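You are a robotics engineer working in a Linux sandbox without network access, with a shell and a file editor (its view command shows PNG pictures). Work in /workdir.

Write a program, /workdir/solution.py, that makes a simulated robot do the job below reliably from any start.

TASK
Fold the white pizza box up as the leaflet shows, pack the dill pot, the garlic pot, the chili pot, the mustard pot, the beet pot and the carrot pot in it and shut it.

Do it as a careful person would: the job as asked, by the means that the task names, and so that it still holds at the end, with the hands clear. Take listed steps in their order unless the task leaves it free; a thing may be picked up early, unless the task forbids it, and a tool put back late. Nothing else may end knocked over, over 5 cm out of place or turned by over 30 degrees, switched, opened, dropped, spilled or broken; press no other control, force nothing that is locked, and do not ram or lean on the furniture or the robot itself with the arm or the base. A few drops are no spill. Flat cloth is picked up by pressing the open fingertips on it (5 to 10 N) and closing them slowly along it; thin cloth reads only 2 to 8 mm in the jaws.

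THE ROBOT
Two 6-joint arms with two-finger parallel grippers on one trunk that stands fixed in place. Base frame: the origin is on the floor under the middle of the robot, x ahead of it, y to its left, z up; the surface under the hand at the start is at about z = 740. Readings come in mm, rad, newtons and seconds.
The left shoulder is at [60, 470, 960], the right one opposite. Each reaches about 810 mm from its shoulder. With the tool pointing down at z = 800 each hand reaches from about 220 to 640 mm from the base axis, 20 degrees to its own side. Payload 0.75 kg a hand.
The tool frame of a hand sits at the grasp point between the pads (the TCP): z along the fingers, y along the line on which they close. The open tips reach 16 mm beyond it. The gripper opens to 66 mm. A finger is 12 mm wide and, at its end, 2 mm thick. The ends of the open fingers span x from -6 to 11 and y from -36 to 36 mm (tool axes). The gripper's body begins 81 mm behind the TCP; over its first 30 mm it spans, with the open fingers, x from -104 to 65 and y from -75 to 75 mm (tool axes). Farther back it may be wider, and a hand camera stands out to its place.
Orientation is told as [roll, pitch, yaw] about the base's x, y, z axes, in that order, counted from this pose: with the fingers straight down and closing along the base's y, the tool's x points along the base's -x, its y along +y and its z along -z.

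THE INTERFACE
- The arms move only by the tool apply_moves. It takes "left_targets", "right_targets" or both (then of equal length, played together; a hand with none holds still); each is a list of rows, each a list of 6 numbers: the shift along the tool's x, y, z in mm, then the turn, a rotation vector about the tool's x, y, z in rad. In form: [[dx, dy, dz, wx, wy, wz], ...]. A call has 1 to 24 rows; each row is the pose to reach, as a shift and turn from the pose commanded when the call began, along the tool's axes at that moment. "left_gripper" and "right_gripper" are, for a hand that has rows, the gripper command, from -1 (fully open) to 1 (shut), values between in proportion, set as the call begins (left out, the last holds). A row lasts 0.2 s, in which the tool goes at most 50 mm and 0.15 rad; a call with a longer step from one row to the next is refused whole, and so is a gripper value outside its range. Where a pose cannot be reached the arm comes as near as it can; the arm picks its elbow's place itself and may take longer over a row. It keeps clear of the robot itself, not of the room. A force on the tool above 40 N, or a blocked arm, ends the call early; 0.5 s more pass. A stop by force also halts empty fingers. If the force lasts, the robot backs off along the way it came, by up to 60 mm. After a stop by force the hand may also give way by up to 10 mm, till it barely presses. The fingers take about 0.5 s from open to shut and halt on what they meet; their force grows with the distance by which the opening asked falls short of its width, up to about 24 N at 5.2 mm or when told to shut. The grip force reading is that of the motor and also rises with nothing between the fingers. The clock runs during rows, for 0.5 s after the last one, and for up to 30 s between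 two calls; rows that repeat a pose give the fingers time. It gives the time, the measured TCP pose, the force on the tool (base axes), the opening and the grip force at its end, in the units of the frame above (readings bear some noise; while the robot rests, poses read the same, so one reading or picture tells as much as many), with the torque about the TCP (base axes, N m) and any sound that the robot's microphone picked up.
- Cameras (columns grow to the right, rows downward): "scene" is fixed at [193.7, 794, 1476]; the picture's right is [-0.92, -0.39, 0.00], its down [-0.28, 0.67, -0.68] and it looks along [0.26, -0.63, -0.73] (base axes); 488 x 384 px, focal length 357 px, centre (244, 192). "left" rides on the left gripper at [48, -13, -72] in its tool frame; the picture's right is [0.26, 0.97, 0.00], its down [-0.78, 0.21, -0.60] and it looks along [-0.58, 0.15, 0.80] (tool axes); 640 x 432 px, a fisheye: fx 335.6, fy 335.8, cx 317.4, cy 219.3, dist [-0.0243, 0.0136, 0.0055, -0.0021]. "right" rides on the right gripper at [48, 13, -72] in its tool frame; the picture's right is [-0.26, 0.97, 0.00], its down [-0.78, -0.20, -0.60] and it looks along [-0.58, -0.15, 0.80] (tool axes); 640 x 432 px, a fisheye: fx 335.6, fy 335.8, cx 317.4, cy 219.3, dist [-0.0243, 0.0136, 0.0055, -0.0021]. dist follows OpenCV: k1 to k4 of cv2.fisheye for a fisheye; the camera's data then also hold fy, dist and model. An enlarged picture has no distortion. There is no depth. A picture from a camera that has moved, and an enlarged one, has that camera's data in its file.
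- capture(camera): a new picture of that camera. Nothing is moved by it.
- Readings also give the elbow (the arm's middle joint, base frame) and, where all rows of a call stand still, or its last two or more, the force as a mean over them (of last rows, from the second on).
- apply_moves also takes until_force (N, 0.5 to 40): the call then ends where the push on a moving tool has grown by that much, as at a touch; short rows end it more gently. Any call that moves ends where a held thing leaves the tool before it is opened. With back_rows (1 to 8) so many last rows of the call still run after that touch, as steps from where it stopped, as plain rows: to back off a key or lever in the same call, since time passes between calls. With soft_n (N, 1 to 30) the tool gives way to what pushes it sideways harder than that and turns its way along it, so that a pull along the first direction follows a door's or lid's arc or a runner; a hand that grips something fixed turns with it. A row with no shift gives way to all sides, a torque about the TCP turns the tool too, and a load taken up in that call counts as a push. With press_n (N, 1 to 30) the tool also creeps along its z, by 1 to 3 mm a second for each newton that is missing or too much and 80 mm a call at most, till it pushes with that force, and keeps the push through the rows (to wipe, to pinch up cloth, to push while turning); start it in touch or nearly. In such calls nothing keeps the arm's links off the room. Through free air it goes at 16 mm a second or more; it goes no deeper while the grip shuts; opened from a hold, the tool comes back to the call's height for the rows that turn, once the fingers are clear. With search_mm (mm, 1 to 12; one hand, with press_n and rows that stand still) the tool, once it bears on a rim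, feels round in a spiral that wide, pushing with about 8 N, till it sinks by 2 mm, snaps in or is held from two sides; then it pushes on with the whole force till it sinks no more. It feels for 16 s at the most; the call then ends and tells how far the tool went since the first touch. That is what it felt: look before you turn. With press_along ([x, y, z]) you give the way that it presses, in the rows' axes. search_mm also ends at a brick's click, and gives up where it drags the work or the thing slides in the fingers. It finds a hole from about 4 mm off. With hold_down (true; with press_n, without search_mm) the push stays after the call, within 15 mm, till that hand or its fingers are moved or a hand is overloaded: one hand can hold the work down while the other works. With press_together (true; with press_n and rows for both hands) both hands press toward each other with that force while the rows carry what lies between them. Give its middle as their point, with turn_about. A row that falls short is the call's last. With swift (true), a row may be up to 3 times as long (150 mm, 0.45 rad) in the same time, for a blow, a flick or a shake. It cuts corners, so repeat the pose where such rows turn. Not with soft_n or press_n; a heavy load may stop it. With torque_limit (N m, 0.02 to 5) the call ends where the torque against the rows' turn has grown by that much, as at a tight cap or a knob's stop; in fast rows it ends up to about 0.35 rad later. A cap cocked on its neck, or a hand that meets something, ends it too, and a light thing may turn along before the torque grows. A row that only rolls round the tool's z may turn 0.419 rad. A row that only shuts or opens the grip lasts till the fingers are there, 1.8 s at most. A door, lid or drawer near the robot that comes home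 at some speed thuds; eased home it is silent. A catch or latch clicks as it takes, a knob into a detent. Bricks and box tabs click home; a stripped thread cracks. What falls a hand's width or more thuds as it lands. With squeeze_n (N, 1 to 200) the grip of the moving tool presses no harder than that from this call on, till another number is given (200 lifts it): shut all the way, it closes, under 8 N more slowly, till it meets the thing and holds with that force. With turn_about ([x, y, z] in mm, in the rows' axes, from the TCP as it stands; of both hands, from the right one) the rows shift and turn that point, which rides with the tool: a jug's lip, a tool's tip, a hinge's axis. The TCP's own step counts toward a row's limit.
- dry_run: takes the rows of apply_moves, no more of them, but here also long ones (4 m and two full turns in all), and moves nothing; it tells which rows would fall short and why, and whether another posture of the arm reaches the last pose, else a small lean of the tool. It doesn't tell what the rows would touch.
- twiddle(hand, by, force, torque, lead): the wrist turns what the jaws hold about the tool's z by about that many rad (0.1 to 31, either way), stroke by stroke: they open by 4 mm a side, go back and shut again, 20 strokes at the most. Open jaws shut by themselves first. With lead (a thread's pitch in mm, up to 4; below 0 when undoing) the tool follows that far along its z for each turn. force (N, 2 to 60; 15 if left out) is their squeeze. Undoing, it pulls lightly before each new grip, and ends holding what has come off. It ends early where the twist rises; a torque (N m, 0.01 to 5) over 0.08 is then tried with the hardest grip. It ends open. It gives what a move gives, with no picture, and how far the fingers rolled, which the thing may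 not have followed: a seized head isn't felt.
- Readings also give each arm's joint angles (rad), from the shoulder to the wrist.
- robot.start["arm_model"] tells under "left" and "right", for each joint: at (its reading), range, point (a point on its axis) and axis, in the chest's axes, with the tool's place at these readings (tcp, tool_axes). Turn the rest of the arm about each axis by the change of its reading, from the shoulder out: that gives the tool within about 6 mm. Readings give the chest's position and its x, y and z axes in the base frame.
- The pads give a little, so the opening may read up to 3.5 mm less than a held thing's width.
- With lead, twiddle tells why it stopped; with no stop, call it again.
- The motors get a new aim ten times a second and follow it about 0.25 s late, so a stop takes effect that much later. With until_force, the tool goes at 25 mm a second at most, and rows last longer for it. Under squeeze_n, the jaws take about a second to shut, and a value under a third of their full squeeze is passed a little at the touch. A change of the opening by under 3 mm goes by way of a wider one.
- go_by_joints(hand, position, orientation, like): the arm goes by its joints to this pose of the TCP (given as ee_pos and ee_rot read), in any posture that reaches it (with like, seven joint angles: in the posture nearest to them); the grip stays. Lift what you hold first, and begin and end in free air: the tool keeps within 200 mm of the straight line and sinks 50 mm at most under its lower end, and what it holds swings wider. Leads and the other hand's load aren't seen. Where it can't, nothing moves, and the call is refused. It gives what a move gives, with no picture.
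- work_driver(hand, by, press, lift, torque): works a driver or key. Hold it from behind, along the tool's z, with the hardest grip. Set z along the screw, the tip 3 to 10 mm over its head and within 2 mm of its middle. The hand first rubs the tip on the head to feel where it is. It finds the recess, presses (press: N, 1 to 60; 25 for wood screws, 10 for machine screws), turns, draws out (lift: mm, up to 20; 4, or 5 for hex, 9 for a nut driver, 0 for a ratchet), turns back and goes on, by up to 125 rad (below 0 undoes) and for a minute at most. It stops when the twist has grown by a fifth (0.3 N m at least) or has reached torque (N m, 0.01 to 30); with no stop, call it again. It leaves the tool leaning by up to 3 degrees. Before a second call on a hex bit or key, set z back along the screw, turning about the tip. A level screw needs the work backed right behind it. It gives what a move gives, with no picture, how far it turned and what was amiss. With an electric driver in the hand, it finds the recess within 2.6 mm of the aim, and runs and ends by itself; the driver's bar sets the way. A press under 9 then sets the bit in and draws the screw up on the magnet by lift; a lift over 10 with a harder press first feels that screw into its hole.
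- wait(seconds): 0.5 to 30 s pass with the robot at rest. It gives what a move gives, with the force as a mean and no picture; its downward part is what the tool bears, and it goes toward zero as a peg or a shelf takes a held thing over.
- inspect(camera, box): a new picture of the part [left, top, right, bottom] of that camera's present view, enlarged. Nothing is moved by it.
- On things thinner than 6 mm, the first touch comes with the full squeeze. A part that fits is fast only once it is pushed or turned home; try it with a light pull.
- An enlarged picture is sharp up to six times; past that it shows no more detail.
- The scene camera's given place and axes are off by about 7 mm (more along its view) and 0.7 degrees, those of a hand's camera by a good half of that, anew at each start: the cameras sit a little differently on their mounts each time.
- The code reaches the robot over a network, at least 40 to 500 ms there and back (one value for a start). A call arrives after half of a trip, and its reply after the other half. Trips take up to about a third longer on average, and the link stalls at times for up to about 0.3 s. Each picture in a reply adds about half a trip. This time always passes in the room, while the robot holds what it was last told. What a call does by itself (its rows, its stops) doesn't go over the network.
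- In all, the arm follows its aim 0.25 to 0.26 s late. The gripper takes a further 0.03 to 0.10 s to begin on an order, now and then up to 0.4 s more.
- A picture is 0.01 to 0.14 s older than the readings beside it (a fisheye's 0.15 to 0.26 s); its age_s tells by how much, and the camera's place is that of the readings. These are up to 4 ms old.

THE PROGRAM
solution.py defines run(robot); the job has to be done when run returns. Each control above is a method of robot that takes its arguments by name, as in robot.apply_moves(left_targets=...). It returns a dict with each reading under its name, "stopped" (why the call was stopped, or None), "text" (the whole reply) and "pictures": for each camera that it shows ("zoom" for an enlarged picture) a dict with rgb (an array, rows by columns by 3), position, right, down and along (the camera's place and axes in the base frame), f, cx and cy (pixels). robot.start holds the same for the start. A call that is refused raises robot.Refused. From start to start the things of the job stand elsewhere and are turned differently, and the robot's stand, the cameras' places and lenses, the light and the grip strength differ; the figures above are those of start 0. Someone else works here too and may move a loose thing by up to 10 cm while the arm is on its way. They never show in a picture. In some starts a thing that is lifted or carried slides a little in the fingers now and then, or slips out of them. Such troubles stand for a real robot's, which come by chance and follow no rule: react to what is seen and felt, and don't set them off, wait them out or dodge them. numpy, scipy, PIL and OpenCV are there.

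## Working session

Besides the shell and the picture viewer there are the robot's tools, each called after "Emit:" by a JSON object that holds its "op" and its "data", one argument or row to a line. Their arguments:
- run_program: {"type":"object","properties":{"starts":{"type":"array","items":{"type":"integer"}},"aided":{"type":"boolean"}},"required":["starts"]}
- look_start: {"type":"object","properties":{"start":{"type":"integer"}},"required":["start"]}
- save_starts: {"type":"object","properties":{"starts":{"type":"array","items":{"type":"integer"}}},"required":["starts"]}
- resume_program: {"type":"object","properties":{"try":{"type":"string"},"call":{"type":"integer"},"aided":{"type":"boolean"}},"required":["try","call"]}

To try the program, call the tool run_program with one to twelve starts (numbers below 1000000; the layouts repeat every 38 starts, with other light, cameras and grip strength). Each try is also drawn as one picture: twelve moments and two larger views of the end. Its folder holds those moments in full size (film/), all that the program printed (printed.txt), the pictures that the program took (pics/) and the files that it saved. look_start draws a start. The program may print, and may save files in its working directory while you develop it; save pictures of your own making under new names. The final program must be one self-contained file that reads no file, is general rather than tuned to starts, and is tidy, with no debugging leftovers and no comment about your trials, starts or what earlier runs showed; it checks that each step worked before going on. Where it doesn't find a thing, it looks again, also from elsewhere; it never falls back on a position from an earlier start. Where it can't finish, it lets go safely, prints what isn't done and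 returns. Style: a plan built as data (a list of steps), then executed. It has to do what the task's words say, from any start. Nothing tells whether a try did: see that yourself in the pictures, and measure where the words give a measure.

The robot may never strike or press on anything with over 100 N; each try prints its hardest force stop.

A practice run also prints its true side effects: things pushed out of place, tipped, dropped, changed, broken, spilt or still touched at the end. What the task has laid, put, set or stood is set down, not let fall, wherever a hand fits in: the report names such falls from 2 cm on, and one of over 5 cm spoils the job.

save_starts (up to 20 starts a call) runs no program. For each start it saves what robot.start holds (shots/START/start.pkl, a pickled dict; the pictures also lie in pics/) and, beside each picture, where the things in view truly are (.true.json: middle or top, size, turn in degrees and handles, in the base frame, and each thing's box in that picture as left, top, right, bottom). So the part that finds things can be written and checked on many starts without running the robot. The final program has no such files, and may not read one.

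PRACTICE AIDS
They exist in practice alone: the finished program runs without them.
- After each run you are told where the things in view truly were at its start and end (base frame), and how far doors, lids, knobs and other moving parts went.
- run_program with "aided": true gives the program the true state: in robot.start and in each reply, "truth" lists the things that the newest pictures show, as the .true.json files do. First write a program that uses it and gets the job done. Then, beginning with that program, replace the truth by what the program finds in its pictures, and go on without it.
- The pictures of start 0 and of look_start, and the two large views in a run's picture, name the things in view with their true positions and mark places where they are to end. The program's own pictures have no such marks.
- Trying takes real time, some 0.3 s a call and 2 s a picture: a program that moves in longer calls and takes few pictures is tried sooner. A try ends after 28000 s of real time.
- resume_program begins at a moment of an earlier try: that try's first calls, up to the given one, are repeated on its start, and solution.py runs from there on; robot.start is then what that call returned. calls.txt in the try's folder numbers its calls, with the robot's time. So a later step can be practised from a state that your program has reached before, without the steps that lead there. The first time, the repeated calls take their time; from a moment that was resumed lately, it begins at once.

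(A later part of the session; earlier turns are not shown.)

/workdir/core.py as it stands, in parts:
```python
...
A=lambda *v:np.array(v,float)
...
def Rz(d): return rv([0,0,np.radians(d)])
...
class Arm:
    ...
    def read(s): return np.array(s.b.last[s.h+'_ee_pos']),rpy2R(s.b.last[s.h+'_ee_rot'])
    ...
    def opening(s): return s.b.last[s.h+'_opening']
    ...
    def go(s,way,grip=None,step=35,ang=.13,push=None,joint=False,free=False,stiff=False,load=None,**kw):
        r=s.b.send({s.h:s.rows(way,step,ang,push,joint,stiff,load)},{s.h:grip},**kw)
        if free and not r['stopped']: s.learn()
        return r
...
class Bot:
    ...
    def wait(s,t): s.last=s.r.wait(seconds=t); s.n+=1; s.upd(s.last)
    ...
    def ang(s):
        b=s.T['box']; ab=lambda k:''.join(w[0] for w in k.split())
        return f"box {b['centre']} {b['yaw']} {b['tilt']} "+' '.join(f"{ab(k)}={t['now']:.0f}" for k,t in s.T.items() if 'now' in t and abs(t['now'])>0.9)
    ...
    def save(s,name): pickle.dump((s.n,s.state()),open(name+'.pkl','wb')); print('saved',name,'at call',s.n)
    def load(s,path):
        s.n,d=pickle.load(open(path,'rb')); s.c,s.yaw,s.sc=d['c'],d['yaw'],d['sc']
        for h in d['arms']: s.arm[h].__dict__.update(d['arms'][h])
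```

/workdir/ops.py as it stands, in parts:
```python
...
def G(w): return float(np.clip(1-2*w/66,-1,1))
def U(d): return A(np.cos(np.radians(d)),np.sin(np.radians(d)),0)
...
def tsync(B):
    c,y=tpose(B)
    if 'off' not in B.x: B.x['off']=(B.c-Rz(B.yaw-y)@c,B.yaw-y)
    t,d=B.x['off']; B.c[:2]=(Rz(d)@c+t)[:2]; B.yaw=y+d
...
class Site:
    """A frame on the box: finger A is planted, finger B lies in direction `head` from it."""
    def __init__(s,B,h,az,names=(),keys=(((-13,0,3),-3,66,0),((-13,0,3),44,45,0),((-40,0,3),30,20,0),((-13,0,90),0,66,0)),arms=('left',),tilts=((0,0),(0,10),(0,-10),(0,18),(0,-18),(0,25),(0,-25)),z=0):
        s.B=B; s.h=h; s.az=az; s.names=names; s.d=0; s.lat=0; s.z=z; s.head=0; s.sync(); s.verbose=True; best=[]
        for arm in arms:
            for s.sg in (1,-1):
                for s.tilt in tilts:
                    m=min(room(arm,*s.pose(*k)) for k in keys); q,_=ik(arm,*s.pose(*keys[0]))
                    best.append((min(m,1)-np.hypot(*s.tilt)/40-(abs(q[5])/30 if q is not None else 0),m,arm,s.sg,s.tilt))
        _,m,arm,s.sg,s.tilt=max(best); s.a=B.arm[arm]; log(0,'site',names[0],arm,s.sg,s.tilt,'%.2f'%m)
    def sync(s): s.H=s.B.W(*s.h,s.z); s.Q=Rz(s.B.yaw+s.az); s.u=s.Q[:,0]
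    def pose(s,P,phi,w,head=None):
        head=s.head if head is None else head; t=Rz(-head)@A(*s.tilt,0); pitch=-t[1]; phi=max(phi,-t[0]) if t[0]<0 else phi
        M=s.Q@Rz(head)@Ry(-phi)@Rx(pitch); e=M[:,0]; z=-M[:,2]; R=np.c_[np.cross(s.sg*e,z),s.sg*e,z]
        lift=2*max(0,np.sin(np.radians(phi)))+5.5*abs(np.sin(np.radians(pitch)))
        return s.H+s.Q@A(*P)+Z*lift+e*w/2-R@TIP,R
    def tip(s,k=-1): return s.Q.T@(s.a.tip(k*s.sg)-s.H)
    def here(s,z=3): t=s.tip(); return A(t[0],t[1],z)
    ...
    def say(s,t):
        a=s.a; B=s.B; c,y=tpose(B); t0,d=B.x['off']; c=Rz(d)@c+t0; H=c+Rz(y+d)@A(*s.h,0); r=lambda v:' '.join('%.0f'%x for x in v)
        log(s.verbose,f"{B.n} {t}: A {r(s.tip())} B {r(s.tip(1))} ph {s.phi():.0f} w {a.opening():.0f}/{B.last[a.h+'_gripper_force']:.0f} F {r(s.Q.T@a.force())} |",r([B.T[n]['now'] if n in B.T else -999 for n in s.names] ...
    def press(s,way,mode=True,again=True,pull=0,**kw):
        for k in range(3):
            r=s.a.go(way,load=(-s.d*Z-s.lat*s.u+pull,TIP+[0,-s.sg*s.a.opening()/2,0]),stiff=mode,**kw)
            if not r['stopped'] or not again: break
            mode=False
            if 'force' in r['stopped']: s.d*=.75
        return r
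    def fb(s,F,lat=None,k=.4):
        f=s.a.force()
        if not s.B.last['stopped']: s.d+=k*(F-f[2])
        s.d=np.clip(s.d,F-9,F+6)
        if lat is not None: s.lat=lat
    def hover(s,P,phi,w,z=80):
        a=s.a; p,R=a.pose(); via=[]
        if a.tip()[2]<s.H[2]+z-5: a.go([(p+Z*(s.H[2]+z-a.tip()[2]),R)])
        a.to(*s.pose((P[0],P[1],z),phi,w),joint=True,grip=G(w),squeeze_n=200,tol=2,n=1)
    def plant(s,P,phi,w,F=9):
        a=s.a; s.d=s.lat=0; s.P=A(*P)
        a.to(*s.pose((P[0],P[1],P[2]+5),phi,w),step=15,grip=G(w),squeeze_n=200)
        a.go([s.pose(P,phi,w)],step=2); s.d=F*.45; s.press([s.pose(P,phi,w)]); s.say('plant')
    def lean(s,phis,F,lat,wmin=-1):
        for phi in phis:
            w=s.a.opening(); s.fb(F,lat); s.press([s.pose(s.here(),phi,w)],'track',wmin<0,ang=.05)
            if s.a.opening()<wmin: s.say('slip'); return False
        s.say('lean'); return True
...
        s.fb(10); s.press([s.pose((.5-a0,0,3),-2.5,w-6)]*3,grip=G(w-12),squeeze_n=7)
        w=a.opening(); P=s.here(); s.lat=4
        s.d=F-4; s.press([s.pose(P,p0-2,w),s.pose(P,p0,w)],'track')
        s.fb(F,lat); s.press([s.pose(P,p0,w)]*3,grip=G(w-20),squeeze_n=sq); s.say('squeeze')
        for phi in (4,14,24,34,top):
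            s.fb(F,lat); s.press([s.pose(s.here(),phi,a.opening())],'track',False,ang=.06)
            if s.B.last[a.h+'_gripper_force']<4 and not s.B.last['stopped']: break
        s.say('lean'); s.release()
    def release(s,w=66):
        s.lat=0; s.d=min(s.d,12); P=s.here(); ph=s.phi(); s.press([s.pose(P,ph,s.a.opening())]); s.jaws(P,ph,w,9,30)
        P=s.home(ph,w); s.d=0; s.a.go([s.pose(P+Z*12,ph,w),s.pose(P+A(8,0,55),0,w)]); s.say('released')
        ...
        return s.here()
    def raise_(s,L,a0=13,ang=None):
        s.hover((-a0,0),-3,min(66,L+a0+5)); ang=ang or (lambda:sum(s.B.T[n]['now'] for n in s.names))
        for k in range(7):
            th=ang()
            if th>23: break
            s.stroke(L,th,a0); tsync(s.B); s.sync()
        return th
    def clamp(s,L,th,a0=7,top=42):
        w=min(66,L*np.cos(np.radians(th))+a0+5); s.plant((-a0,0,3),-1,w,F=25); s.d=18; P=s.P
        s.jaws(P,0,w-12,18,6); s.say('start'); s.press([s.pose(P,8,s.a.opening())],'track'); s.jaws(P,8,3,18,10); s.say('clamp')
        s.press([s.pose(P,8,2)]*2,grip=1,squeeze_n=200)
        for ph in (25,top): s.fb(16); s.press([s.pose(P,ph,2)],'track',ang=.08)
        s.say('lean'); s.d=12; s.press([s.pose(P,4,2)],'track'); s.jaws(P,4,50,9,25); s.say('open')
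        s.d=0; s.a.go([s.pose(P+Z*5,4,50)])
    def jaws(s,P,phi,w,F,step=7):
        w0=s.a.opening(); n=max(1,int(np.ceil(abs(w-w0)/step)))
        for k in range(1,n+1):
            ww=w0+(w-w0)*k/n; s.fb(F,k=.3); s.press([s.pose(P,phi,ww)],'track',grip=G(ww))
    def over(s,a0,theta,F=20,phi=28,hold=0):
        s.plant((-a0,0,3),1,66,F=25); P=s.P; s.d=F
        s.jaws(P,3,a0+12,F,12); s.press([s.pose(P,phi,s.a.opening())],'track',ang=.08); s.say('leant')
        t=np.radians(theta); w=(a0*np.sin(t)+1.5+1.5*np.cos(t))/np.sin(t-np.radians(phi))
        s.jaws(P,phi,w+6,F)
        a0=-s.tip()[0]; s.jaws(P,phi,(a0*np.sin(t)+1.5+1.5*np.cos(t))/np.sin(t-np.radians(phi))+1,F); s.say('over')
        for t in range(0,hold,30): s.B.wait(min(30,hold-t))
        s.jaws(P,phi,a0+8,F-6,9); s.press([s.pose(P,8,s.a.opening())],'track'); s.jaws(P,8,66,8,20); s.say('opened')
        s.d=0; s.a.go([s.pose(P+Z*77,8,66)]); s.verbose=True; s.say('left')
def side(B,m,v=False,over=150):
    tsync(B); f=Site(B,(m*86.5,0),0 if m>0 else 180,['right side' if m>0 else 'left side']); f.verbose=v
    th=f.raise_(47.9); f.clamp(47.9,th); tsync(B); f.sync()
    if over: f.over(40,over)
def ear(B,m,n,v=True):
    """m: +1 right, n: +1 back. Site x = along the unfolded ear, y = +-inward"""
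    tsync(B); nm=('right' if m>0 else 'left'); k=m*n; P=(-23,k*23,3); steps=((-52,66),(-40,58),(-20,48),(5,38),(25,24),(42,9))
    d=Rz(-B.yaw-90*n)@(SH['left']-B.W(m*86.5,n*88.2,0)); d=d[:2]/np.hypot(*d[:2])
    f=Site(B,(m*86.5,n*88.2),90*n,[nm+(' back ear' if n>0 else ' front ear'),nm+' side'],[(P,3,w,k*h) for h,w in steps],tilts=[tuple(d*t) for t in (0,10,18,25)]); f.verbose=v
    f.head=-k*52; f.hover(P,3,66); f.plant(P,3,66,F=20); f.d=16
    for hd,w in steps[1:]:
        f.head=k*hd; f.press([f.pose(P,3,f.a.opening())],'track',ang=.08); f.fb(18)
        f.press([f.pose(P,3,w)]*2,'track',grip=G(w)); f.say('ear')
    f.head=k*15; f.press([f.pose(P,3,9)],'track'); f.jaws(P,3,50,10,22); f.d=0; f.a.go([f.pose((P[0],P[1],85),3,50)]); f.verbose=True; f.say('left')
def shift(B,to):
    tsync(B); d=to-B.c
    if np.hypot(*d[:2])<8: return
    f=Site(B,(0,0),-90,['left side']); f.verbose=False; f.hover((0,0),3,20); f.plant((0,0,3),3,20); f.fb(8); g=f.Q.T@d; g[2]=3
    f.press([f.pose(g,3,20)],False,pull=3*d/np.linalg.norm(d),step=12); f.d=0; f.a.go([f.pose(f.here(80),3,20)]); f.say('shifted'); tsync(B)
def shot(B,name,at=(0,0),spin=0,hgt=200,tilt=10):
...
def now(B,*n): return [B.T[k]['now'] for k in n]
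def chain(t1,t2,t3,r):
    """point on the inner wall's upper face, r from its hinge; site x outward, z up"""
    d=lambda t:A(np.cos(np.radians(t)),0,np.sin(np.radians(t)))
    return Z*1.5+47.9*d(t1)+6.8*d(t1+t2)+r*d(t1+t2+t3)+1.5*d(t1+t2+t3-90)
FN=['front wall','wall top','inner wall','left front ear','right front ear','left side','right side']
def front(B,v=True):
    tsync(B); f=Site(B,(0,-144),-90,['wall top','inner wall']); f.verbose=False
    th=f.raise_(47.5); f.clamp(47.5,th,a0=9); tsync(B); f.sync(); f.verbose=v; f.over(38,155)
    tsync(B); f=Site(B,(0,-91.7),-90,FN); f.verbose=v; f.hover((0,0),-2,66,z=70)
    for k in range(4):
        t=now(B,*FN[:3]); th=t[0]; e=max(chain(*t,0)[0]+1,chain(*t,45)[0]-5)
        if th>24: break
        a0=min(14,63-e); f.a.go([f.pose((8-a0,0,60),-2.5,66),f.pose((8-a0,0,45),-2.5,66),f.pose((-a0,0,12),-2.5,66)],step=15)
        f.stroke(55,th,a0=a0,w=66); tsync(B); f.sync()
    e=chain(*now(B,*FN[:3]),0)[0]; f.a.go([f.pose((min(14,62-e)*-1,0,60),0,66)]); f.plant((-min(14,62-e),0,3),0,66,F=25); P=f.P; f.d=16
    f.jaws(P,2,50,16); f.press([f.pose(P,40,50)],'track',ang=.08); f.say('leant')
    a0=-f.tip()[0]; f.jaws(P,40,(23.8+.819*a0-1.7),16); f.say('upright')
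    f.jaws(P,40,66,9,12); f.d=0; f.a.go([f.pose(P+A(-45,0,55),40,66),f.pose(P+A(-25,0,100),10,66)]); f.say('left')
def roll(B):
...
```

Emit:
{"op": "resume_program", "data": {
  "try": "014_start15",
  "call": 24,
  "aided": true
}}

```text
start 15: the program ran to its end; ended at 609 s after 253 calls; force stops 6, the hardest at 40 N; side effects: none; picture: runs/041_start15/film.png
truly, at the start (base frame, mm): white pizza box middle [395.0, 236.0, 741.0], turned -11.0 degrees; dill pot middle [514.0, -20.0, 752.0], turned -24.0 degrees; white pizza box inside top [396.0, 237.0, 743.0], turned -11.0 degrees; garlic pot middle [583.0, -192.0, 752.0], turned -119.0 degrees; chili pot middle [393.0, -92.0, 752.0], turned 168.0 degrees; mustard pot middle [468.0, -202.0, 752.0], turned -83.0 degrees; beet pot middle [368.0, -21.0, 752.0], turned 66.0 degrees; carrot pot middle [496.0, -120.0, 752.0], turned 120.0 degrees; white pizza box front wall middle [374.0, 122.0, 741.0], turned to -0.0 degrees (shut 90.0, open 0.0); white pizza box wall top middle [369.0, 95.0, 741.0], turned to -0.0 degrees (shut 90.0, open 0.0); white pizza box left side middle [286.0, 256.0, 741.0], turned to 0.0 degrees (shut 90.0, open 0.0); white pizza box left front ear middle [265.0, 140.0, 741.0], turned to -0.0 degrees (shut 90.0, open 0.0); white pizza box inner wall middle [364.0, 68.0, 741.0], turned to 0.0 degrees (shut 90.0, open 0.0); white pizza box right side middle [504.0, 215.0, 741.0], turned to 0.0 degrees (shut 90.0, open 0.0); white pizza box right front ear middle [482.0, 100.0, 741.0], turned to -0.0 degrees (shut 90.0, open 0.0); white pizza box back wall middle [416.0, 349.0, 741.0], turned to -0.0 degrees (shut 90.0, open 0.0)
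truly, at the end (base frame, mm): white pizza box middle [466.0, 231.0, 741.0], turned -9.0 degrees; dill pot middle [514.0, -20.0, 752.0], turned -24.0 degrees; white pizza box inside top [467.0, 233.0, 743.0], turned -9.0 degrees; garlic pot middle [583.0, -192.0, 752.0], turned -119.0 degrees; chili pot middle [393.0, -92.0, 752.0], turned 168.0 degrees; mustard pot middle [468.0, -202.0, 752.0], turned -83.0 degrees; beet pot middle [368.0, -21.0, 752.0], turned 66.0 degrees; carrot pot middle [496.0, -120.0, 752.0], turned 120.0 degrees; white pizza box left side middle [379.0, 245.0, 766.0], turned to 84.6 degrees (shut 90.0, open 0.0); white pizza box left front ear middle [358.0, 130.0, 765.0], turned to -4.6 degrees (shut 90.0, open 0.0); white pizza box left back ear middle [395.0, 359.0, 765.0], turned to -4.6 degrees (shut 90.0, open 0.0); white pizza box front wall middle [448.0, 117.0, 742.0], turned to 0.2 degrees (shut 90.0, open 0.0); white pizza box back wall middle [485.0, 345.0, 742.0], turned to 0.0 degrees (shut 90.0, open 0.0); white pizza box wall top middle [443.0, 90.0, 742.0], turned to -0.1 degrees (shut 90.0, open 0.0); white pizza box inner wall middle [439.0, 63.0, 742.0], turned to -0.0 degrees (shut 90.0, open 0.0); white pizza box right side middle [576.0, 213.0, 742.0], turned to 0.3 degrees (shut 90.0, open 0.0)
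truly, parts that move: white pizza box front wall turns from 90 (shut) to 0 (open) degrees: -0 at the start, -0 to 0.5 on the way, 0.2 at the end; white pizza box wall top turns from 90 (shut) to 0 (open) degrees: -0 at the start, -0.1 to -0 on the way, -0.1 at the end; white pizza box left side turns from 90 (shut) to 0 (open) degrees: 0 at the start, 0 to 142.1 on the way, 84.6 at the end; white pizza box left front ear turns from 90 (shut) to 0 (open) degrees: -0 at the start, -17 to -0 on the way, -4.6 at the end; white pizza box inner wall turns from 90 (shut) to 0 (open) degrees: 0 at the start, 0 to 0 on the way, -0 at the end; white pizza box right side turns from 90 (shut) to 0 (open) degrees: 0 at the start, 0 to 0.4 on the way, 0.3 at the end; white pizza box right front ear turns from 90 (shut) to 0 (open) degrees: -0 at the start, -0 to -0 on the way, -0 at the end; white pizza box back wall turns from 90 (shut) to 0 (open) degrees: -0 at the start, -0 to 0.3 on the way, 0 at the end
   TXT 55 stopped in row 3 (left hand): the force on the tool passed its limit at 40 N ; 
   TXT 89 stopped in row 1 (left hand): the force on the tool passed its limit at 40 N ; 
   TXT 90 stopped in row 1 (left hand): the held thing left the tool; 
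   TXT 92 stopped in row 1 (left hand): the held thing left the tool; 
   TXT 94 stopped in row 1 (left hand): the held thing left the tool; 
125 left: A -39 -2 79 B 26 -2 88 ph 8 w 66/0 F -0 0 -2 | 75 | -3 -0 0 
0 box [413.0, 234.0, 741.0] -12.0 0 ls=75
   TXT 142 stopped in row 1 (left hand): the force on the tool passed its limit at 40 N ; 
149 left: A -40 -2 79 B 25 -2 88 ph 7 w 66/0 F 1 -0 -3 | 78 | -20 1 1 
0 box [433.0, 230.0, 741.0] -11.0 0 ls=78
   TXT 168 stopped in row 1 (left hand): the force on the tool passed its limit at 40 N ; 
175 left: A -40 -2 79 B 26 -2 88 ph 8 w 66/0 F -1 -0 -2 | 83 | -2 -1 0 
5 box [435.0, 231.0, 741.0] -11.0 0 ls=83
199 left: A -39 -2 79 B 26 -2 88 ph 8 w 66/0 F -1 -0 -2 | 84 | -3 -1 -0 
15 box [438.0, 232.0, 742.0] -11.0 0 ls=84
   TXT 218 stopped in row 1 (left hand): the force on the tool passed its limit at 40 N ; 
224 left: A -40 -2 79 B 25 -2 88 ph 8 w 66/0 F -0 0 -1 | 85 | -13 -1 1 
30 box [451.0, 232.0, 741.0] -10.0 0 ls=85 lbe=-4 lfe=-4
251 left: A -39 -1 79 B 26 -1 88 ph 8 w 66/0 F 0 -1 -2 | 85 | -3 0 0 
90 box [454.0, 231.0, 741.0] -10.0 0 ls=85 lbe=-4 lfe=-4
   TXT 269 stopped in row 1 (left hand): the force on the tool passed its limit at 40 N ; 
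275 left: A -39 -2 78 B 26 -1 87 ph 8 w 66/0 F -0 0 -2 | 85 | -12 -0 1 
0 box [466.0, 231.0, 741.0] -9.0 0 ls=85 lbe=-5 lfe=-5
```

```bash
cd /workdir; python - <<'E'
s=open('ops.py').read()
s=s.replace("phi=28,hold=0):","phi=28,hold=15):")
s=s.replace("""        s.say('lean'); s.release()
    def release""","""        s.say('lean')
        if s.B.last[a.h+'_gripper_force']>4: s.B.wait(8)
        s.release()
    def release""")
s=s.replace("s.say('lean'); s.d=12;","s.say('lean'); s.B.wait(5); s.d=12;")
s=s.replace("    f.head=k*15;","    B.wait(15); f.head=k*15;")
s=s.replace("f.say('upright')","f.say('upright'); B.wait(15)")
s=s.replace("f.over(38,155)","f.over(38,150)")
s=s.replace("def side(B,m,v=False,over=150):","def side(B,m,v=False,over=146):")
open('ops.py','w').write(s)
E
cat > solution.py <<'E'
import sys; sys.path.insert(0,'/workdir')
from ops import *
def run(robot):
    B=Bot(robot); B.load('/workdir/runs/014_start15/cal.pkl'); a=B.L; B.x['home']=H=B.c+A(20,-5,0)
    shift(B,H); side(B,-1); shift(B,H); side(B,1)
    for m,n in ((1,-1),(-1,-1),(1,1),(-1,1)): shift(B,H); ear(B,m,n,False)
    print(B.ang()); shift(B,H); front(B); shot(B,'front',(0,-60)); print(B.ang())
    f=roll(B); w=a.opening(); P=f.here(18)
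    for z in (12,6):
        P[2]=z; a.go([f.pose(P,0,w)],step=3); f.say('slide')
    a.go([f.pose(P,0,40)]*3,grip=G(40)); f.say('open'); shot(B,'rolled',(0,-60))
E
```

```text
(no output)
```

Emit:
{"op": "resume_program", "data": {
  "try": "014_start15",
  "call": 24,
  "aided": true
}}

```text
start 15: the program ran to its end; ended at 771 s after 450 calls; force stops 3, the hardest at 42 N; side effects: none; picture: runs/042_start15/film.png
truly, at the start (base frame, mm): white pizza box middle [395.0, 236.0, 741.0], turned -11.0 degrees; dill pot middle [514.0, -20.0, 752.0], turned -24.0 degrees; white pizza box inside top [396.0, 237.0, 743.0], turned -11.0 degrees; garlic pot middle [583.0, -192.0, 752.0], turned -119.0 degrees; chili pot middle [393.0, -92.0, 752.0], turned 168.0 degrees; mustard pot middle [468.0, -202.0, 752.0], turned -83.0 degrees; beet pot middle [368.0, -21.0, 752.0], turned 66.0 degrees; carrot pot middle [496.0, -120.0, 752.0], turned 120.0 degrees; white pizza box front wall middle [374.0, 122.0, 741.0], turned to -0.0 degrees (shut 90.0, open 0.0); white pizza box wall top middle [369.0, 95.0, 741.0], turned to -0.0 degrees (shut 90.0, open 0.0); white pizza box left side middle [286.0, 256.0, 741.0], turned to 0.0 degrees (shut 90.0, open 0.0); white pizza box left front ear middle [265.0, 140.0, 741.0], turned to -0.0 degrees (shut 90.0, open 0.0); white pizza box inner wall middle [364.0, 68.0, 741.0], turned to 0.0 degrees (shut 90.0, open 0.0); white pizza box right side middle [504.0, 215.0, 741.0], turned to 0.0 degrees (shut 90.0, open 0.0); white pizza box right front ear middle [482.0, 100.0, 741.0], turned to -0.0 degrees (shut 90.0, open 0.0); white pizza box back wall middle [416.0, 349.0, 741.0], turned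 to -0.0 degrees (shut 90.0, open 0.0)
truly, at the end (base frame, mm): white pizza box middle [409.0, 289.0, 742.0], turned 9.0 degrees; dill pot middle [514.0, -20.0, 752.0], turned -24.0 degrees; white pizza box inside top [409.0, 290.0, 743.0], turned 9.0 degrees; garlic pot middle [583.0, -192.0, 752.0], turned -119.0 degrees; chili pot middle [393.0, -92.0, 752.0], turned 168.0 degrees; mustard pot middle [468.0, -202.0, 752.0], turned -83.0 degrees; beet pot middle [368.0, -21.0, 752.0], turned 66.0 degrees; carrot pot middle [496.0, -120.0, 752.0], turned 120.0 degrees; white pizza box left front ear middle [360.0, 179.0, 770.0], turned to 64.1 degrees (shut 90.0, open 0.0); white pizza box inner wall middle [430.0, 153.0, 776.0], turned to 87.5 degrees (shut 90.0, open 0.0); white pizza box wall top middle [430.0, 148.0, 752.0], turned to 10.1 degrees (shut 90.0, open 0.0); white pizza box front wall middle [426.0, 175.0, 746.0], turned to 11.0 degrees (shut 90.0, open 0.0); white pizza box left side middle [319.0, 275.0, 765.0], turned to 79.0 degrees (shut 90.0, open 0.0); white pizza box right front ear middle [490.0, 201.0, 772.0], turned to 69.3 degrees (shut 90.0, open 0.0); white pizza box right side middle [501.0, 303.0, 765.0], turned to 73.0 degrees (shut 90.0, open 0.0); white pizza box left back ear middle [329.0, 374.0, 770.0], turned to 71.9 degrees (shut 90.0, open 0.0)
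truly, parts that move: white pizza box front wall turns from 90 (shut) to 0 (open) degrees: -0 at the start, -2.9 to 64.3 on the way, 11 at the end; white pizza box wall top turns from 90 (shut) to 0 (open) degrees: -0 at the start, -0.6 to 22.9 on the way, 10.1 at the end; white pizza box left side turns from 90 (shut) to 0 (open) degrees: 0 at the start, 0 to 138.8 on the way, 79 at the end; white pizza box left front ear turns from 90 (shut) to 0 (open) degrees: -0 at the start, -8.8 to 109.2 on the way, 64.1 at the end; white pizza box inner wall turns from 90 (shut) to 0 (open) degrees: 0 at the start, -0.1 to 151.6 on the way, 87.5 at the end; white pizza box right side turns from 90 (shut) to 0 (open) degrees: 0 at the start, 0 to 131.2 on the way, 73 at the end; white pizza box right front ear turns from 90 (shut) to 0 (open) degrees: -0 at the start, -0 to 117.4 on the way, 69.3 at the end; white pizza box back wall turns from 90 (shut) to 0 (open) degrees: -0 at the start, -0 to 0.3 on the way, -0 at the end
0 F -8 -5 16 | 10 77 | -8 -2 -1 
404 left: A -37 1 82 B 28 1 91 ph 8 w 66/0 F -0 1 -2 | 10 77 | -8 -2 -1 
414 plant: A -6 -1 3 B 60 -1 0 ph -2 w 66/0 F 1 2 10 | 0 10 77 64 69 82 76 | 0 0 0 
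417 squeeze: A -4 -2 3 B 52 -2 1 ph -2 w 56/14 F 9 2 17 | 0 12 84 64 69 82 76 | -3 -1 -0 
422 lean: A -15 -6 4 B 22 -7 40 ph 44 w 52/15 F 8 4 29 | 46 18 88 75 75 76 76 | -15 -5 -1 
427 released: A 38 3 60 B 104 3 60 ph 0 w 66/0 F -3 -2 0 | 24 10 78 64 69 76 76 | 29 6 -0 
435 plant: A -7 1 3 B 59 1 4 ph 1 w 66/0 F 1 -0 12 | 24 10 78 64 69 76 76 | 0 0 0 
439 leant: A -12 -4 4 B 27 -4 36 ph 40 w 50/0 F 4 4 10 | 64 10 78 79 79 71 71 | -7 -4 -1 
442 upright: A -8 -5 7 B 28 -5 39 ph 42 w 48/29 F 2 -1 29 | 47 19 82 72 72 72 72 | -11 -5 -1 
446 left: A -36 1 105 B 29 0 117 ph 10 w 66/0 F -2 -2 -0 | 30 10 78 64 69 73 72 | -12 -3 -1 
box [415.0, 249.0, 742.0] 9.0 0 ls=73 rs=72 fw=30 wt=10 lbe=72 lfe=64 rbe=72 rfe=69 iw=78
451 hover: A 41 0 86 B 98 -0 97 ph 10 w 58/0 F 1 0 1 | 30 10 78 64 69 73 72 | 0 0 0 
452 roll: A 33 -1 63 B 90 -1 73 ph 10 w 58/0 F 1 1 2 | 29 10 80 64 69 73 72 | 0 0 0 
453 roll: A 13 -0 64 B 70 -1 75 ph 10 w 58/0 F 5 2 -0 | 29 11 85 64 69 73 72 | -14 1 0 
454 roll: A -3 -1 63 B 54 -1 74 ph 10 w 58/0 F 3 2 -1 | 30 11 90 64 69 73 72 | -25 0 -0 
455 roll: A -16 -2 60 B 41 -2 71 ph 11 w 58/0 F 5 2 1 | 32 12 97 69 72 74 72 | -32 -1 -0 
456 roll: A -22 -2 59 B 35 -3 70 ph 12 w 58/0 F 5 1 8 | 37 12 99 77 79 75 73 | -32 -1 -0 
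457 down: A -13 -2 54 B 43 -2 63 ph 10 w 57/0 F 3 -2 11 | 28 12 102 68 72 80 76 | -32 -1 -0 
458 down: A -14 -2 42 B 43 -3 46 ph 4 w 58/0 F 1 -2 3 | 24 15 118 85 85 85 79 | -32 -1 -0 
459 down: A -15 -2 34 B 43 -2 34 ph 0 w 58/0 F -1 -3 4 | 21 15 129 85 85 85 79 | -32 0 -0 
461 pinch: A -14 -2 24 B 30 -3 24 ph 0 w 43/0 F 2 0 3 | 18 17 142 86 86 84 78 | -32 1 -0 
462 pinch: A -15 -2 23 B 18 -2 23 ph 0 w 33/0 F 4 2 -0 | 20 16 144 86 86 83 77 | -32 1 -0 
463 pinch: A -17 -1 25 B 9 -1 26 ph 1 w 26/0 F 5 4 1 | 22 16 143 87 87 82 77 | -33 1 -0 
464 pinch: A -13 0 25 B 5 0 25 ph 0 w 18/0 F -2 -3 4 | 17 15 141 85 85 81 76 | -32 3 0 
465 pinch: A -6 1 25 B 4 1 25 ph -0 w 10/0 F -3 -2 2 | 10 14 137 82 82 81 76 | -31 3 0 
466 full: A -0 1 25 B -0 1 25 ph -0 w 0/23 F 0 0 3 | 7 13 132 78 78 80 76 | -30 3 0 
468 slide: A 2 1 15 B 2 1 15 ph 0 w 0/22 F -1 1 5 | 0 13 143 79 79 80 76 | -30 3 1 
469 slide: A 5 4 11 B 5 4 11 ph 1 w 0/23 F -3 -3 6 | 0 13 150 81 80 80 76 | -30 3 0 
470 open: A 1 3 10 B 42 3 10 ph 0 w 40/0 F -3 -2 4 | 0 14 152 81 79 80 75 | -36 1 -0
```

```bash
cd /workdir; cat runs/042_start15/log.txt | cut -c1-110 | head -110 | grep -v "shifted\|site left side"; grep TXT runs/042_start15/printed.txt | cut -c1-100
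```

```text
32 plant: A -1 -2 3 B 19 -2 4 ph 3 w 20/1 F -3 -2 18 | 0 | 0 0 -0 
40 plant: A -15 0 4 B 51 1 1 ph -3 w 66/0 F 3 -3 12 | 0 | 0 0 0 
43 squeeze: A -9 1 3 B 46 1 1 ph -2 w 55/14 F 11 -2 24 | 0 | -1 1 0 
46 lean: A -8 1 4 B 28 1 20 ph 24 w 39/0 F 5 2 9 | 9 | -8 1 0 
50 released: A -16 3 59 B 50 3 59 ph -0 w 66/0 F -2 2 -1 | 9 | -21 2 1 
57 plant: A -13 -0 4 B 53 -0 1 ph -3 w 66/0 F 2 -1 17 | 9 | 0 0 0 
60 squeeze: A -8 -0 3 B 48 -0 1 ph -2 w 55/15 F 10 -1 24 | 9 | 1 1 -0 
65 lean: A -6 -1 4 B 26 -1 35 ph 44 w 44/14 F 10 -2 23 | 55 | -6 1 -0 
69 released: A -2 1 59 B 64 1 59 ph 0 w 66/0 F -3 2 -1 | 29 | -8 1 -0 
75 plant: A -8 0 3 B 46 0 2 ph -1 w 54/0 F -1 -1 18 | 29 | 0 0 0 
78 start: A -6 -1 3 B 40 -1 3 ph 0 w 46/13 F 5 -1 24 | 30 | 1 0 0 
87 clamp: A -4 1 3 B -0 1 4 ph 8 w 3/3 F 6 -1 20 | 92 | -2 1 -0 
90 lean: A -5 1 3 B -3 1 5 ph 42 w 2/30 F 6 -2 16 | 126 | -3 2 -0 
94 open: A -10 -2 3 B 42 -2 6 ph 3 w 51/2 F -5 2 6 | 73 | -2 -2 -1 
102 plant: A -41 -0 4 B 25 -0 4 ph 0 w 66/0 F 2 1 21 | 73 | 0 0 0 
105 leant: A -38 -1 3 B 7 -1 27 ph 28 w 50/0 F 2 -1 24 | 98 | 3 -1 -0 
110 over: A -34 -1 3 B -12 -1 16 ph 29 w 26/6 F 9 -4 24 | 138 | 3 -1 -0 
117 opened: A -41 -0 3 B 24 -0 12 ph 7 w 66/1 F -5 4 7 | 83 | -4 0 0 
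118 left: A -38 -1 79 B 27 -1 88 ph 8 w 66/0 F -0 0 -2 | 82 | -2 -0 -0 
127 plant: A -0 2 3 B 20 2 4 ph 3 w 20/0 F -2 -4 10 | 82 | 0 0 0 
site right side left 1 (0, -10) 1.70
138 plant: A -14 -0 4 B 51 -0 1 ph -2 w 65/0 F -1 0 10 | 0 | 0 0 0 
141 squeeze: A -11 -1 3 B 45 -1 1 ph -2 w 56/15 F 8 -1 19 | 1 | -3 -1 -0 
144 lean: A -17 0 4 B 21 1 21 ph 23 w 41/0 F 4 -0 17 | 9 | -17 1 0 
148 released: A -5 1 58 B 61 1 58 ph 0 w 66/0 F -3 1 1 | 9 | -12 -0 -1 
155 plant: A -11 -1 4 B 55 -1 1 ph -2 w 66/0 F -0 -1 3 | 9 | 0 0 0 
158 squeeze: A -9 0 3 B 44 0 1 ph -2 w 53/14 F 8 -1 18 | 9 | -3 0 0 
163 lean: A -20 1 5 B 11 2 35 ph 44 w 44/14 F 7 -0 27 | 56 | -20 3 2 
168 released: A 6 -0 59 B 72 -0 59 ph 0 w 66/0 F -4 1 0 | 27 | -4 -0 4 
175 plant: A -4 -1 3 B 50 -1 3 ph -0 w 55/0 F 1 -0 12 | 27 | -0 0 0 
178 start: A -5 -0 4 B 40 -1 4 ph 1 w 45/7 F 9 -3 16 | 28 | -2 1 0 
184 clamp: A -4 3 14 B 19 3 19 ph 10 w 23/25 F 11 -4 24 | 54 | -12 3 2 
187 lean: A -7 -1 17 B 9 -1 33 ph 44 w 23/24 F -12 5 33 | 88 | -7 0 2 
191 open: A -12 0 4 B 39 -0 7 ph 3 w 51/2 F -8 3 13 | 58 | -5 -0 -1 
199 plant: A -39 -1 3 B 27 -1 5 ph 1 w 66/0 F -1 0 14 | 58 | -0 -0 0 
202 leant: A -41 -1 4 B 4 1 28 ph 28 w 51/0 F 6 -4 17 | 96 | -2 1 0 
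206 over: A -40 1 4 B -16 1 18 ph 28 w 28/1 F 8 -3 17 | 130 | -4 2 0 
212 opened: A -45 2 4 B 20 1 12 ph 7 w 66/0 F -9 3 24 | 78 | -10 3 0 
213 left: A -40 1 80 B 26 1 89 ph 8 w 66/0 F 1 -1 -2 | 78 | -10 3 0 
221 plant: A -0 0 3 B 20 0 4 ph 3 w 20/0 F -0 -1 10 | 82 | 0 0 0 
site right front ear left -1 (np.float64(-0.0), np.float64(-0.0)) 2.33
231 plant: A -24 -23 3 B 17 29 6 ph 3 w 66/0 F -1 -0 16 | 0 78 | 0 0 0 
233 ear: A -23 -22 3 B 21 15 6 ph 3 w 58/0 F 4 5 10 | 7 80 | 0 0 0 
235 ear: A -22 -23 3 B 24 -6 6 ph 3 w 48/0 F 5 6 14 | 31 92 | 0 0 0 
237 ear: A -20 -25 3 B 17 -28 5 ph 3 w 37/0 F 4 4 15 | 71 85 | 1 -1 -0 
239 ear: A -19 -27 3 B 2 -37 4 ph 3 w 23/0 F 3 2 18 | 95 78 | 2 -1 -0 
241 ear: A -19 -30 3 B -12 -35 3 ph 3 w 8/0 F -2 -7 27 | 117 76 | 3 -3 -1 
246 left: A -24 -23 83 B 24 -36 86 ph 3 w 49/0 F 1 0 -2 | 69 74 | -1 -1 -0 
site left front ear left -1 (np.float64(-0.0), np.float64(-0.0)) 3.25
254 plant: A -23 24 4 B 17 -27 7 ph 3 w 65/0 F 1 1 15 | 0 82 | 0 0 0 
256 ear: A -22 25 4 B 22 -13 6 ph 3 w 58/0 F -2 -4 21 | 12 84 | 0 -0 0 
258 ear: A -21 25 5 B 26 4 7 ph 2 w 51/8 F 5 3 8 | 22 100 | 0 0 0 1
260 ear: A -21 23 4 B 16 25 6 ph 3 w 37/0 F 5 3 7 | 40 93 | -3 12 18 
262 ear: A -20 24 4 B 1 33 5 ph 3 w 23/0 F 6 4 9 | 79 85 | -3 12 18 
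264 ear: A -21 24 4 B -15 30 4 ph 4 w 9/0 F 6 5 10 | 109 79 | -3 12 18 
269 left: A -22 24 88 B 26 37 90 ph 3 w 50/0 F 1 1 -1 | 64 78 | -10 9 18 
277 plant: A 2 2 3 B 22 2 4 ph 3 w 20/0 F -0 -1 4 | 78 | -0 0 -0 
site right back ear left 1 (np.float64(0.0), np.float64(0.0)) 3.97
284 plant: A -23 24 2 B 17 -28 5 ph 3 w 65/0 F 0 -1 16 | 0 74 | 0 0 0 
286 ear: A -22 24 2 B 22 -13 5 ph 3 w 58/0 F -2 -4 13 | 11 80 | 1 -0 -0 
288 ear: A -20 25 2 B 25 9 5 ph 3 w 48/0 F 3 4 26 | 37 91 | 3 0 0 
290 ear: A -19 28 2 B 18 31 5 ph 3 w 38/0 F 5 7 28 | 75 87 | 5 1 1 
292 ear: A -17 31 2 B 3 40 4 ph 4 w 22/0 F 8 10 32 | 101 80 | 8 4 1 
295 ear: A -18 29 2 B -13 33 3 ph 5 w 7/0 F 8 10 25 | 125 77 | 8 2 1 
300 left: A -24 21 86 B 24 34 88 ph 3 w 50/0 F 0 -0 -2 | 74 76 | 1 -2 0 
309 plant: A 1 1 3 B 21 0 4 ph 3 w 20/0 F -2 -0 11 | 78 | -0 -0 -0 
site left back ear left 1 (np.float64(0.0), np.float64(0.0)) 2.81
320 plant: A -25 -27 3 B 15 25 6 ph 2 w 66/0 F 1 0 8 | 0 78 | 0 0 0 
322 ear: A -24 -26 3 B 20 11 6 ph 3 w 58/1 F 0 1 17 | 12 87 | 1 2 0 
324 ear: A -21 -25 3 B 24 -9 6 ph 3 w 47/0 F 4 3 22 | 45 91 | 4 2 -0 
326 ear: A -20 -26 3 B 17 -30 5 ph 3 w 38/0 F 5 3 21 | 77 90 | 5 1 -1 
328 ear: A -18 -29 3 B 3 -38 5 ph 3 w 23/0 F 5 0 19 | 101 86 | 7 -0 -1 
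330 ear: A -17 -31 3 B -11 -36 4 ph 4 w 8/0 F 6 1 19 | 122 84 | 8 -2 -1 
335 left: A -24 -25 87 B 25 -38 89 ph 3 w 50/0 F -1 -0 -2 | 73 82 | 2 4 -1 
site wall top left -1 (0, 0) 1.37
344 plant: A -14 2 3 B 51 2 0 ph -3 w 65/0 F -3 -2 11 | 0 0 | 0 -0 -0 
347 squeeze: A -10 1 3 B 46 1 0 ph -3 w 56/15 F 9 1 19 | 1 -0 | -1 -0 -0 
352 lean: A -17 -2 3 B 17 -2 36 ph 44 w 46/15 F 10 2 25 | 5 47 | -14 -3 -1 
357 released: A -2 4 58 B 64 4 58 ph -0 w 66/0 F -5 -3 0 | -1 26 | -13 3 -1 
364 plant: A -11 0 3 B 46 -0 1 ph -2 w 58/2 F -0 -0 22 | 1 26 | 0 0 0 
367 start: A -11 -2 3 B 36 -2 2 ph -0 w 47/5 F 2 1 18 | 1 27 | -6 -1 0 
373 clamp: A -1 -3 16 B 19 -3 19 ph 10 w 20/24 F 12 4 22 | 1 55 | -12 -3 -0 
377 lean: A -11 -1 5 B -10 -1 6 ph 42 w 2/31 F -4 -1 18 | 22 108 | -11 0 1 
381 open: A -15 3 3 B 35 4 6 ph 3 w 50/2 F -7 -3 12 | 4 62 | -15 3 1 
389 plant: A -38 -2 3 B 28 -2 4 ph 1 w 66/0 F -1 -0 21 | 7 62 | -3 -0 0 
392 leant: A -38 -3 4 B 6 -4 27 ph 28 w 49/0 F 5 5 15 | 13 83 | -2 -1 -0 
396 over: A -36 -4 3 B -16 -4 14 ph 28 w 23/0 F 7 5 17 | 21 127 | -3 -2 -0 
403 opened: A -41 -4 3 B 25 -3 11 ph 7 w 66/0 F -8 -5 16 | 10 77 | -8 -2 -1 
404 left: A -37 1 82 B 28 1 91 ph 8 w 66/0 F -0 1 -2 | 10 77 | -8 -2 -1 
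site front wall left -1 (0, 0) 2.29
414 plant: A -6 -1 3 B 60 -1 0 ph -2 w 66/0 F 1 2 10 | 0 10 77 64 69 82 76 | 0 0 0 
417 squeeze: A -4 -2 3 B 52 -2 1 ph -2 w 56/14 F 9 2 17 | 0 12 84 64 69 82 76 | -3 -1 -0 
422 lean: A -15 -6 4 B 22 -7 40 ph 44 w 52/15 F 8 4 29 | 46 18 88 75 75 76 76 | -15 -5 -1 
427 released: A 38 3 60 B 104 3 60 ph 0 w 66/0 F -3 -2 0 | 24 10 78 64 69 76 76 | 29 6 -0 
435 plant: A -7 1 3 B 59 1 4 ph 1 w 66/0 F 1 -0 12 | 24 10 78 64 69 76 76 | 0 0 0 
439 leant: A -12 -4 4 B 27 -4 36 ph 40 w 50/0 F 4 4 10 | 64 10 78 79 79 71 71 | -7 -4 -1 
442 upright: A -8 -5 7 B 28 -5 39 ph 42 w 48/29 F 2 -1 29 | 47 19 82 72 72 72 72 | -11 -5 -1 
446 left: A -36 1 105 B 29 0 117 ph 10 w 66/0 F -2 -2 -0 | 30 10 78 64 69 73 72 | -12 -3 -1 
site front wall left -1 (0, 0) 2.36
   TXT 82 stopped in row 1 (left hand): the force on the tool passed its limit at 40 N ; 
   TXT 84 stopped in row 1 (left hand): the held thing left the tool; 
   TXT 86 stopped in row 1 (left hand): the held thing left the tool; 
   TXT 293 stopped in row 4 (left hand): the force on the tool passed its limit at 42 N ; 
   TXT 374 stopped in row 2 (left hand): the force on the tool passed its limit at 40 N ; 
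```

```bash
cd /workdir; python - <<'E'
s=open('ops.py').read()
a=s.index('    def stroke('); b=s.index('    def release(')
s=s[:a]+'''    def held(s): return s.B.last[s.a.h+'_gripper_force']>5
    def stroke(s,L,th,a0=13,sq=16,F=22,lat=7,top=44,p0=-2.4,w=None):
        """True when the flap's edge slides up the finger instead: the finger then stays planted"""
        a=s.a; e=L*np.cos(np.radians(th)); w=w or min(66,e+a0+5); s.plant((-a0,0,3),-2.5,w)
        s.fb(10); s.press([s.pose((.5-a0,0,3),-2.5,w-6)]*3,grip=G(w-12),squeeze_n=7)
        w=a.opening(); P=s.here(); s.lat=4
        s.d=F-4; s.press([s.pose(P,p0-2,w),s.pose(P,p0,w)],'track')
        s.fb(F,lat); s.press([s.pose(P,p0,w)]*3,grip=G(w-20),squeeze_n=sq); s.say('squeeze')
        if th>20 and not s.held(): s.lat=0; s.d=min(s.d,18); s.P=s.here(); return True
        for phi in (4,14,24,34,top):
            s.fb(F,lat); s.press([s.pose(s.here(),phi,a.opening())],'track',False,ang=.06)
            if not s.held() and not s.B.last['stopped']: break
        s.say('lean')
        if s.held(): s.B.wait(8)
        s.release(); return False
'''+s[b:]
a=s.index('    def raise_('); b=s.index('    def jaws(')
s=s[:a]+'''    def raise_(s,L,a0=13,ang=None):
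        s.hover((-a0,0),-3,min(66,L+a0+5)); ang=ang or (lambda:sum(s.B.T[n]['now'] for n in s.names))
        for k in range(7):
            th=ang()
            if th>38: break
            if s.stroke(L,th,a0): return
            tsync(s.B); s.sync()
        w=min(66,L*np.cos(np.radians(th))+15); s.plant((-10,0,3),-1,w,F=25); s.d=18
        s.jaws(s.P,0,w-14,18,7); s.say('start')
    def clamp(s,top=42):
        P=s.P; s.press([s.pose(P,8,s.a.opening())],'track',squeeze_n=200); s.jaws(P,8,3,17,10); s.say('clamp')
        s.press([s.pose(P,8,2)]*2,grip=1,squeeze_n=200)
        for ph in (25,top): s.fb(16); s.press([s.pose(P,ph,2)],'track',ang=.08)
        s.say('lean'); s.B.wait(5); s.d=12; s.press([s.pose(P,4,2)],'track'); s.jaws(P,4,50,9,25); s.say('open')
        s.d=0; s.a.go([s.pose(P+Z*5,4,50)])
'''+s[b:]
s=s.replace("th=f.raise_(47.9); f.clamp(47.9,th);","f.raise_(47.9); f.clamp();").replace("th=f.raise_(47.5); f.clamp(47.5,th,a0=9);","f.raise_(47.5); f.clamp();")
a=s.index('def ear('); b=s.index('def shift(')
s=s[:a]+'''PASS=[((-3,50),(22,-11),((0,22),(18,24),(38,32),(58,42),(74,47),(86,49)),5),((-38,25),(27.5,18),((70,32),(100,33),(120,36),(136,40)),15)]
def ear(B,m,n,v=True):
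    """m: +1 right, n: +1 back. Site x = along the unfolded ear, y = +-inward"""
    nm=('right' if m>0 else 'left'); k=m*n
    for a,b,path,hold in PASS:
        tsync(B); P=(a[0],k*a[1],3); pts=[A(*b,0)]+[r*U(e)+1.5*U(e-90) for e,r in path]; d=[p-A(*a,0) for p in pts]
        steps=[(k*np.degrees(np.arctan2(p[1],p[0])),min(66,np.linalg.norm(p))) for p in d]; ph=lambda w:np.degrees(1.6/max(w,20))
        f=Site(B,(m*86.5,n*88.2),90*n,[nm+(' back ear' if n>0 else ' front ear'),nm+' side'],[(P,2,w,h) for h,w in steps]); f.verbose=v
        f.head=steps[0][0]; f.hover(P,1.5,66); f.plant(P,1.5,66,F=25); f.d=17
        for f.head,w in steps[1:]:
            f.press([f.pose(P,ph(w),f.a.opening())],'track',ang=.08); f.fb(19)
            f.press([f.pose(P,ph(w),w)]*2,'track',grip=G(w)); f.say('ear')
        B.wait(hold)
        for f.head,w in (steps[-3],steps[1],steps[0]): f.fb(9); f.press([f.pose(P,2,w)],'track',grip=G(w))
        f.d=0; f.a.go([f.pose((P[0],P[1],70),2,66)]); f.verbose=True; f.say('left')
'''+s[b:]
s=s.replace("t=Rz(-head)@A(*s.tilt,0); pitch=-t[1]; phi=max(phi,-t[0]) if t[0]<0 else phi","pitch=s.tilt")
s=s.replace("tilts=((0,0),(0,10),(0,-10),(0,18),(0,-18),(0,25),(0,-25))","tilts=(0,10,-10,18,-18,25,-25)").replace("np.hypot(*s.tilt)/40","abs(s.tilt)/40")
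a=s.index("    for k in range(4):\n        t=now"); b=s.index("    a0=-f.tip()[0]; f.jaws(P,40")
s=s[:a]+'''    for k in range(5):
        t=now(B,*FN[:3]); th=t[0]; e=max(chain(*t,0)[0]+1,chain(*t,45)[0]-5)
        a0=min(14,63-e); f.a.go([f.pose((8-a0,0,60),-2.5,66),f.pose((8-a0,0,45),-2.5,66),f.pose((-a0,0,12),-2.5,66)],step=15)
        if th>38: f.plant((-a0,0,3),0,66,F=25); f.d=16; break
        if f.stroke(55,th,a0=a0,w=66): break
        tsync(B); f.sync()
    P=f.P; f.jaws(P,2,min(40,f.a.opening()),16); f.press([f.pose(P,40,f.a.opening())],'track',ang=.08,squeeze_n=200); f.say('leant')
'''+s[b:]
s=s.replace("(23.8+.819*a0-1.7),16)","(27+.819*a0-1.7),16)")
open('ops.py','w').write(s)
E
cat > solution.py <<'E'
import sys; sys.path.insert(0,'/workdir')
from ops import *
def run(robot):
    B=Bot(robot); B.load('/workdir/runs/014_start15/cal.pkl'); a=B.L; B.x['home']=H=B.c+A(20,-5,0)
    shift(B,H); side(B,-1); shift(B,H); side(B,1)
    for m,n in ((1,-1),(-1,-1),(1,1),(-1,1)): shift(B,H); ear(B,m,n,False)
    print(B.ang()); shift(B,H); front(B,False); shot(B,'front',(0,-60)); print(B.ang()); B.save('front')
E
```

```text
(no output)
```

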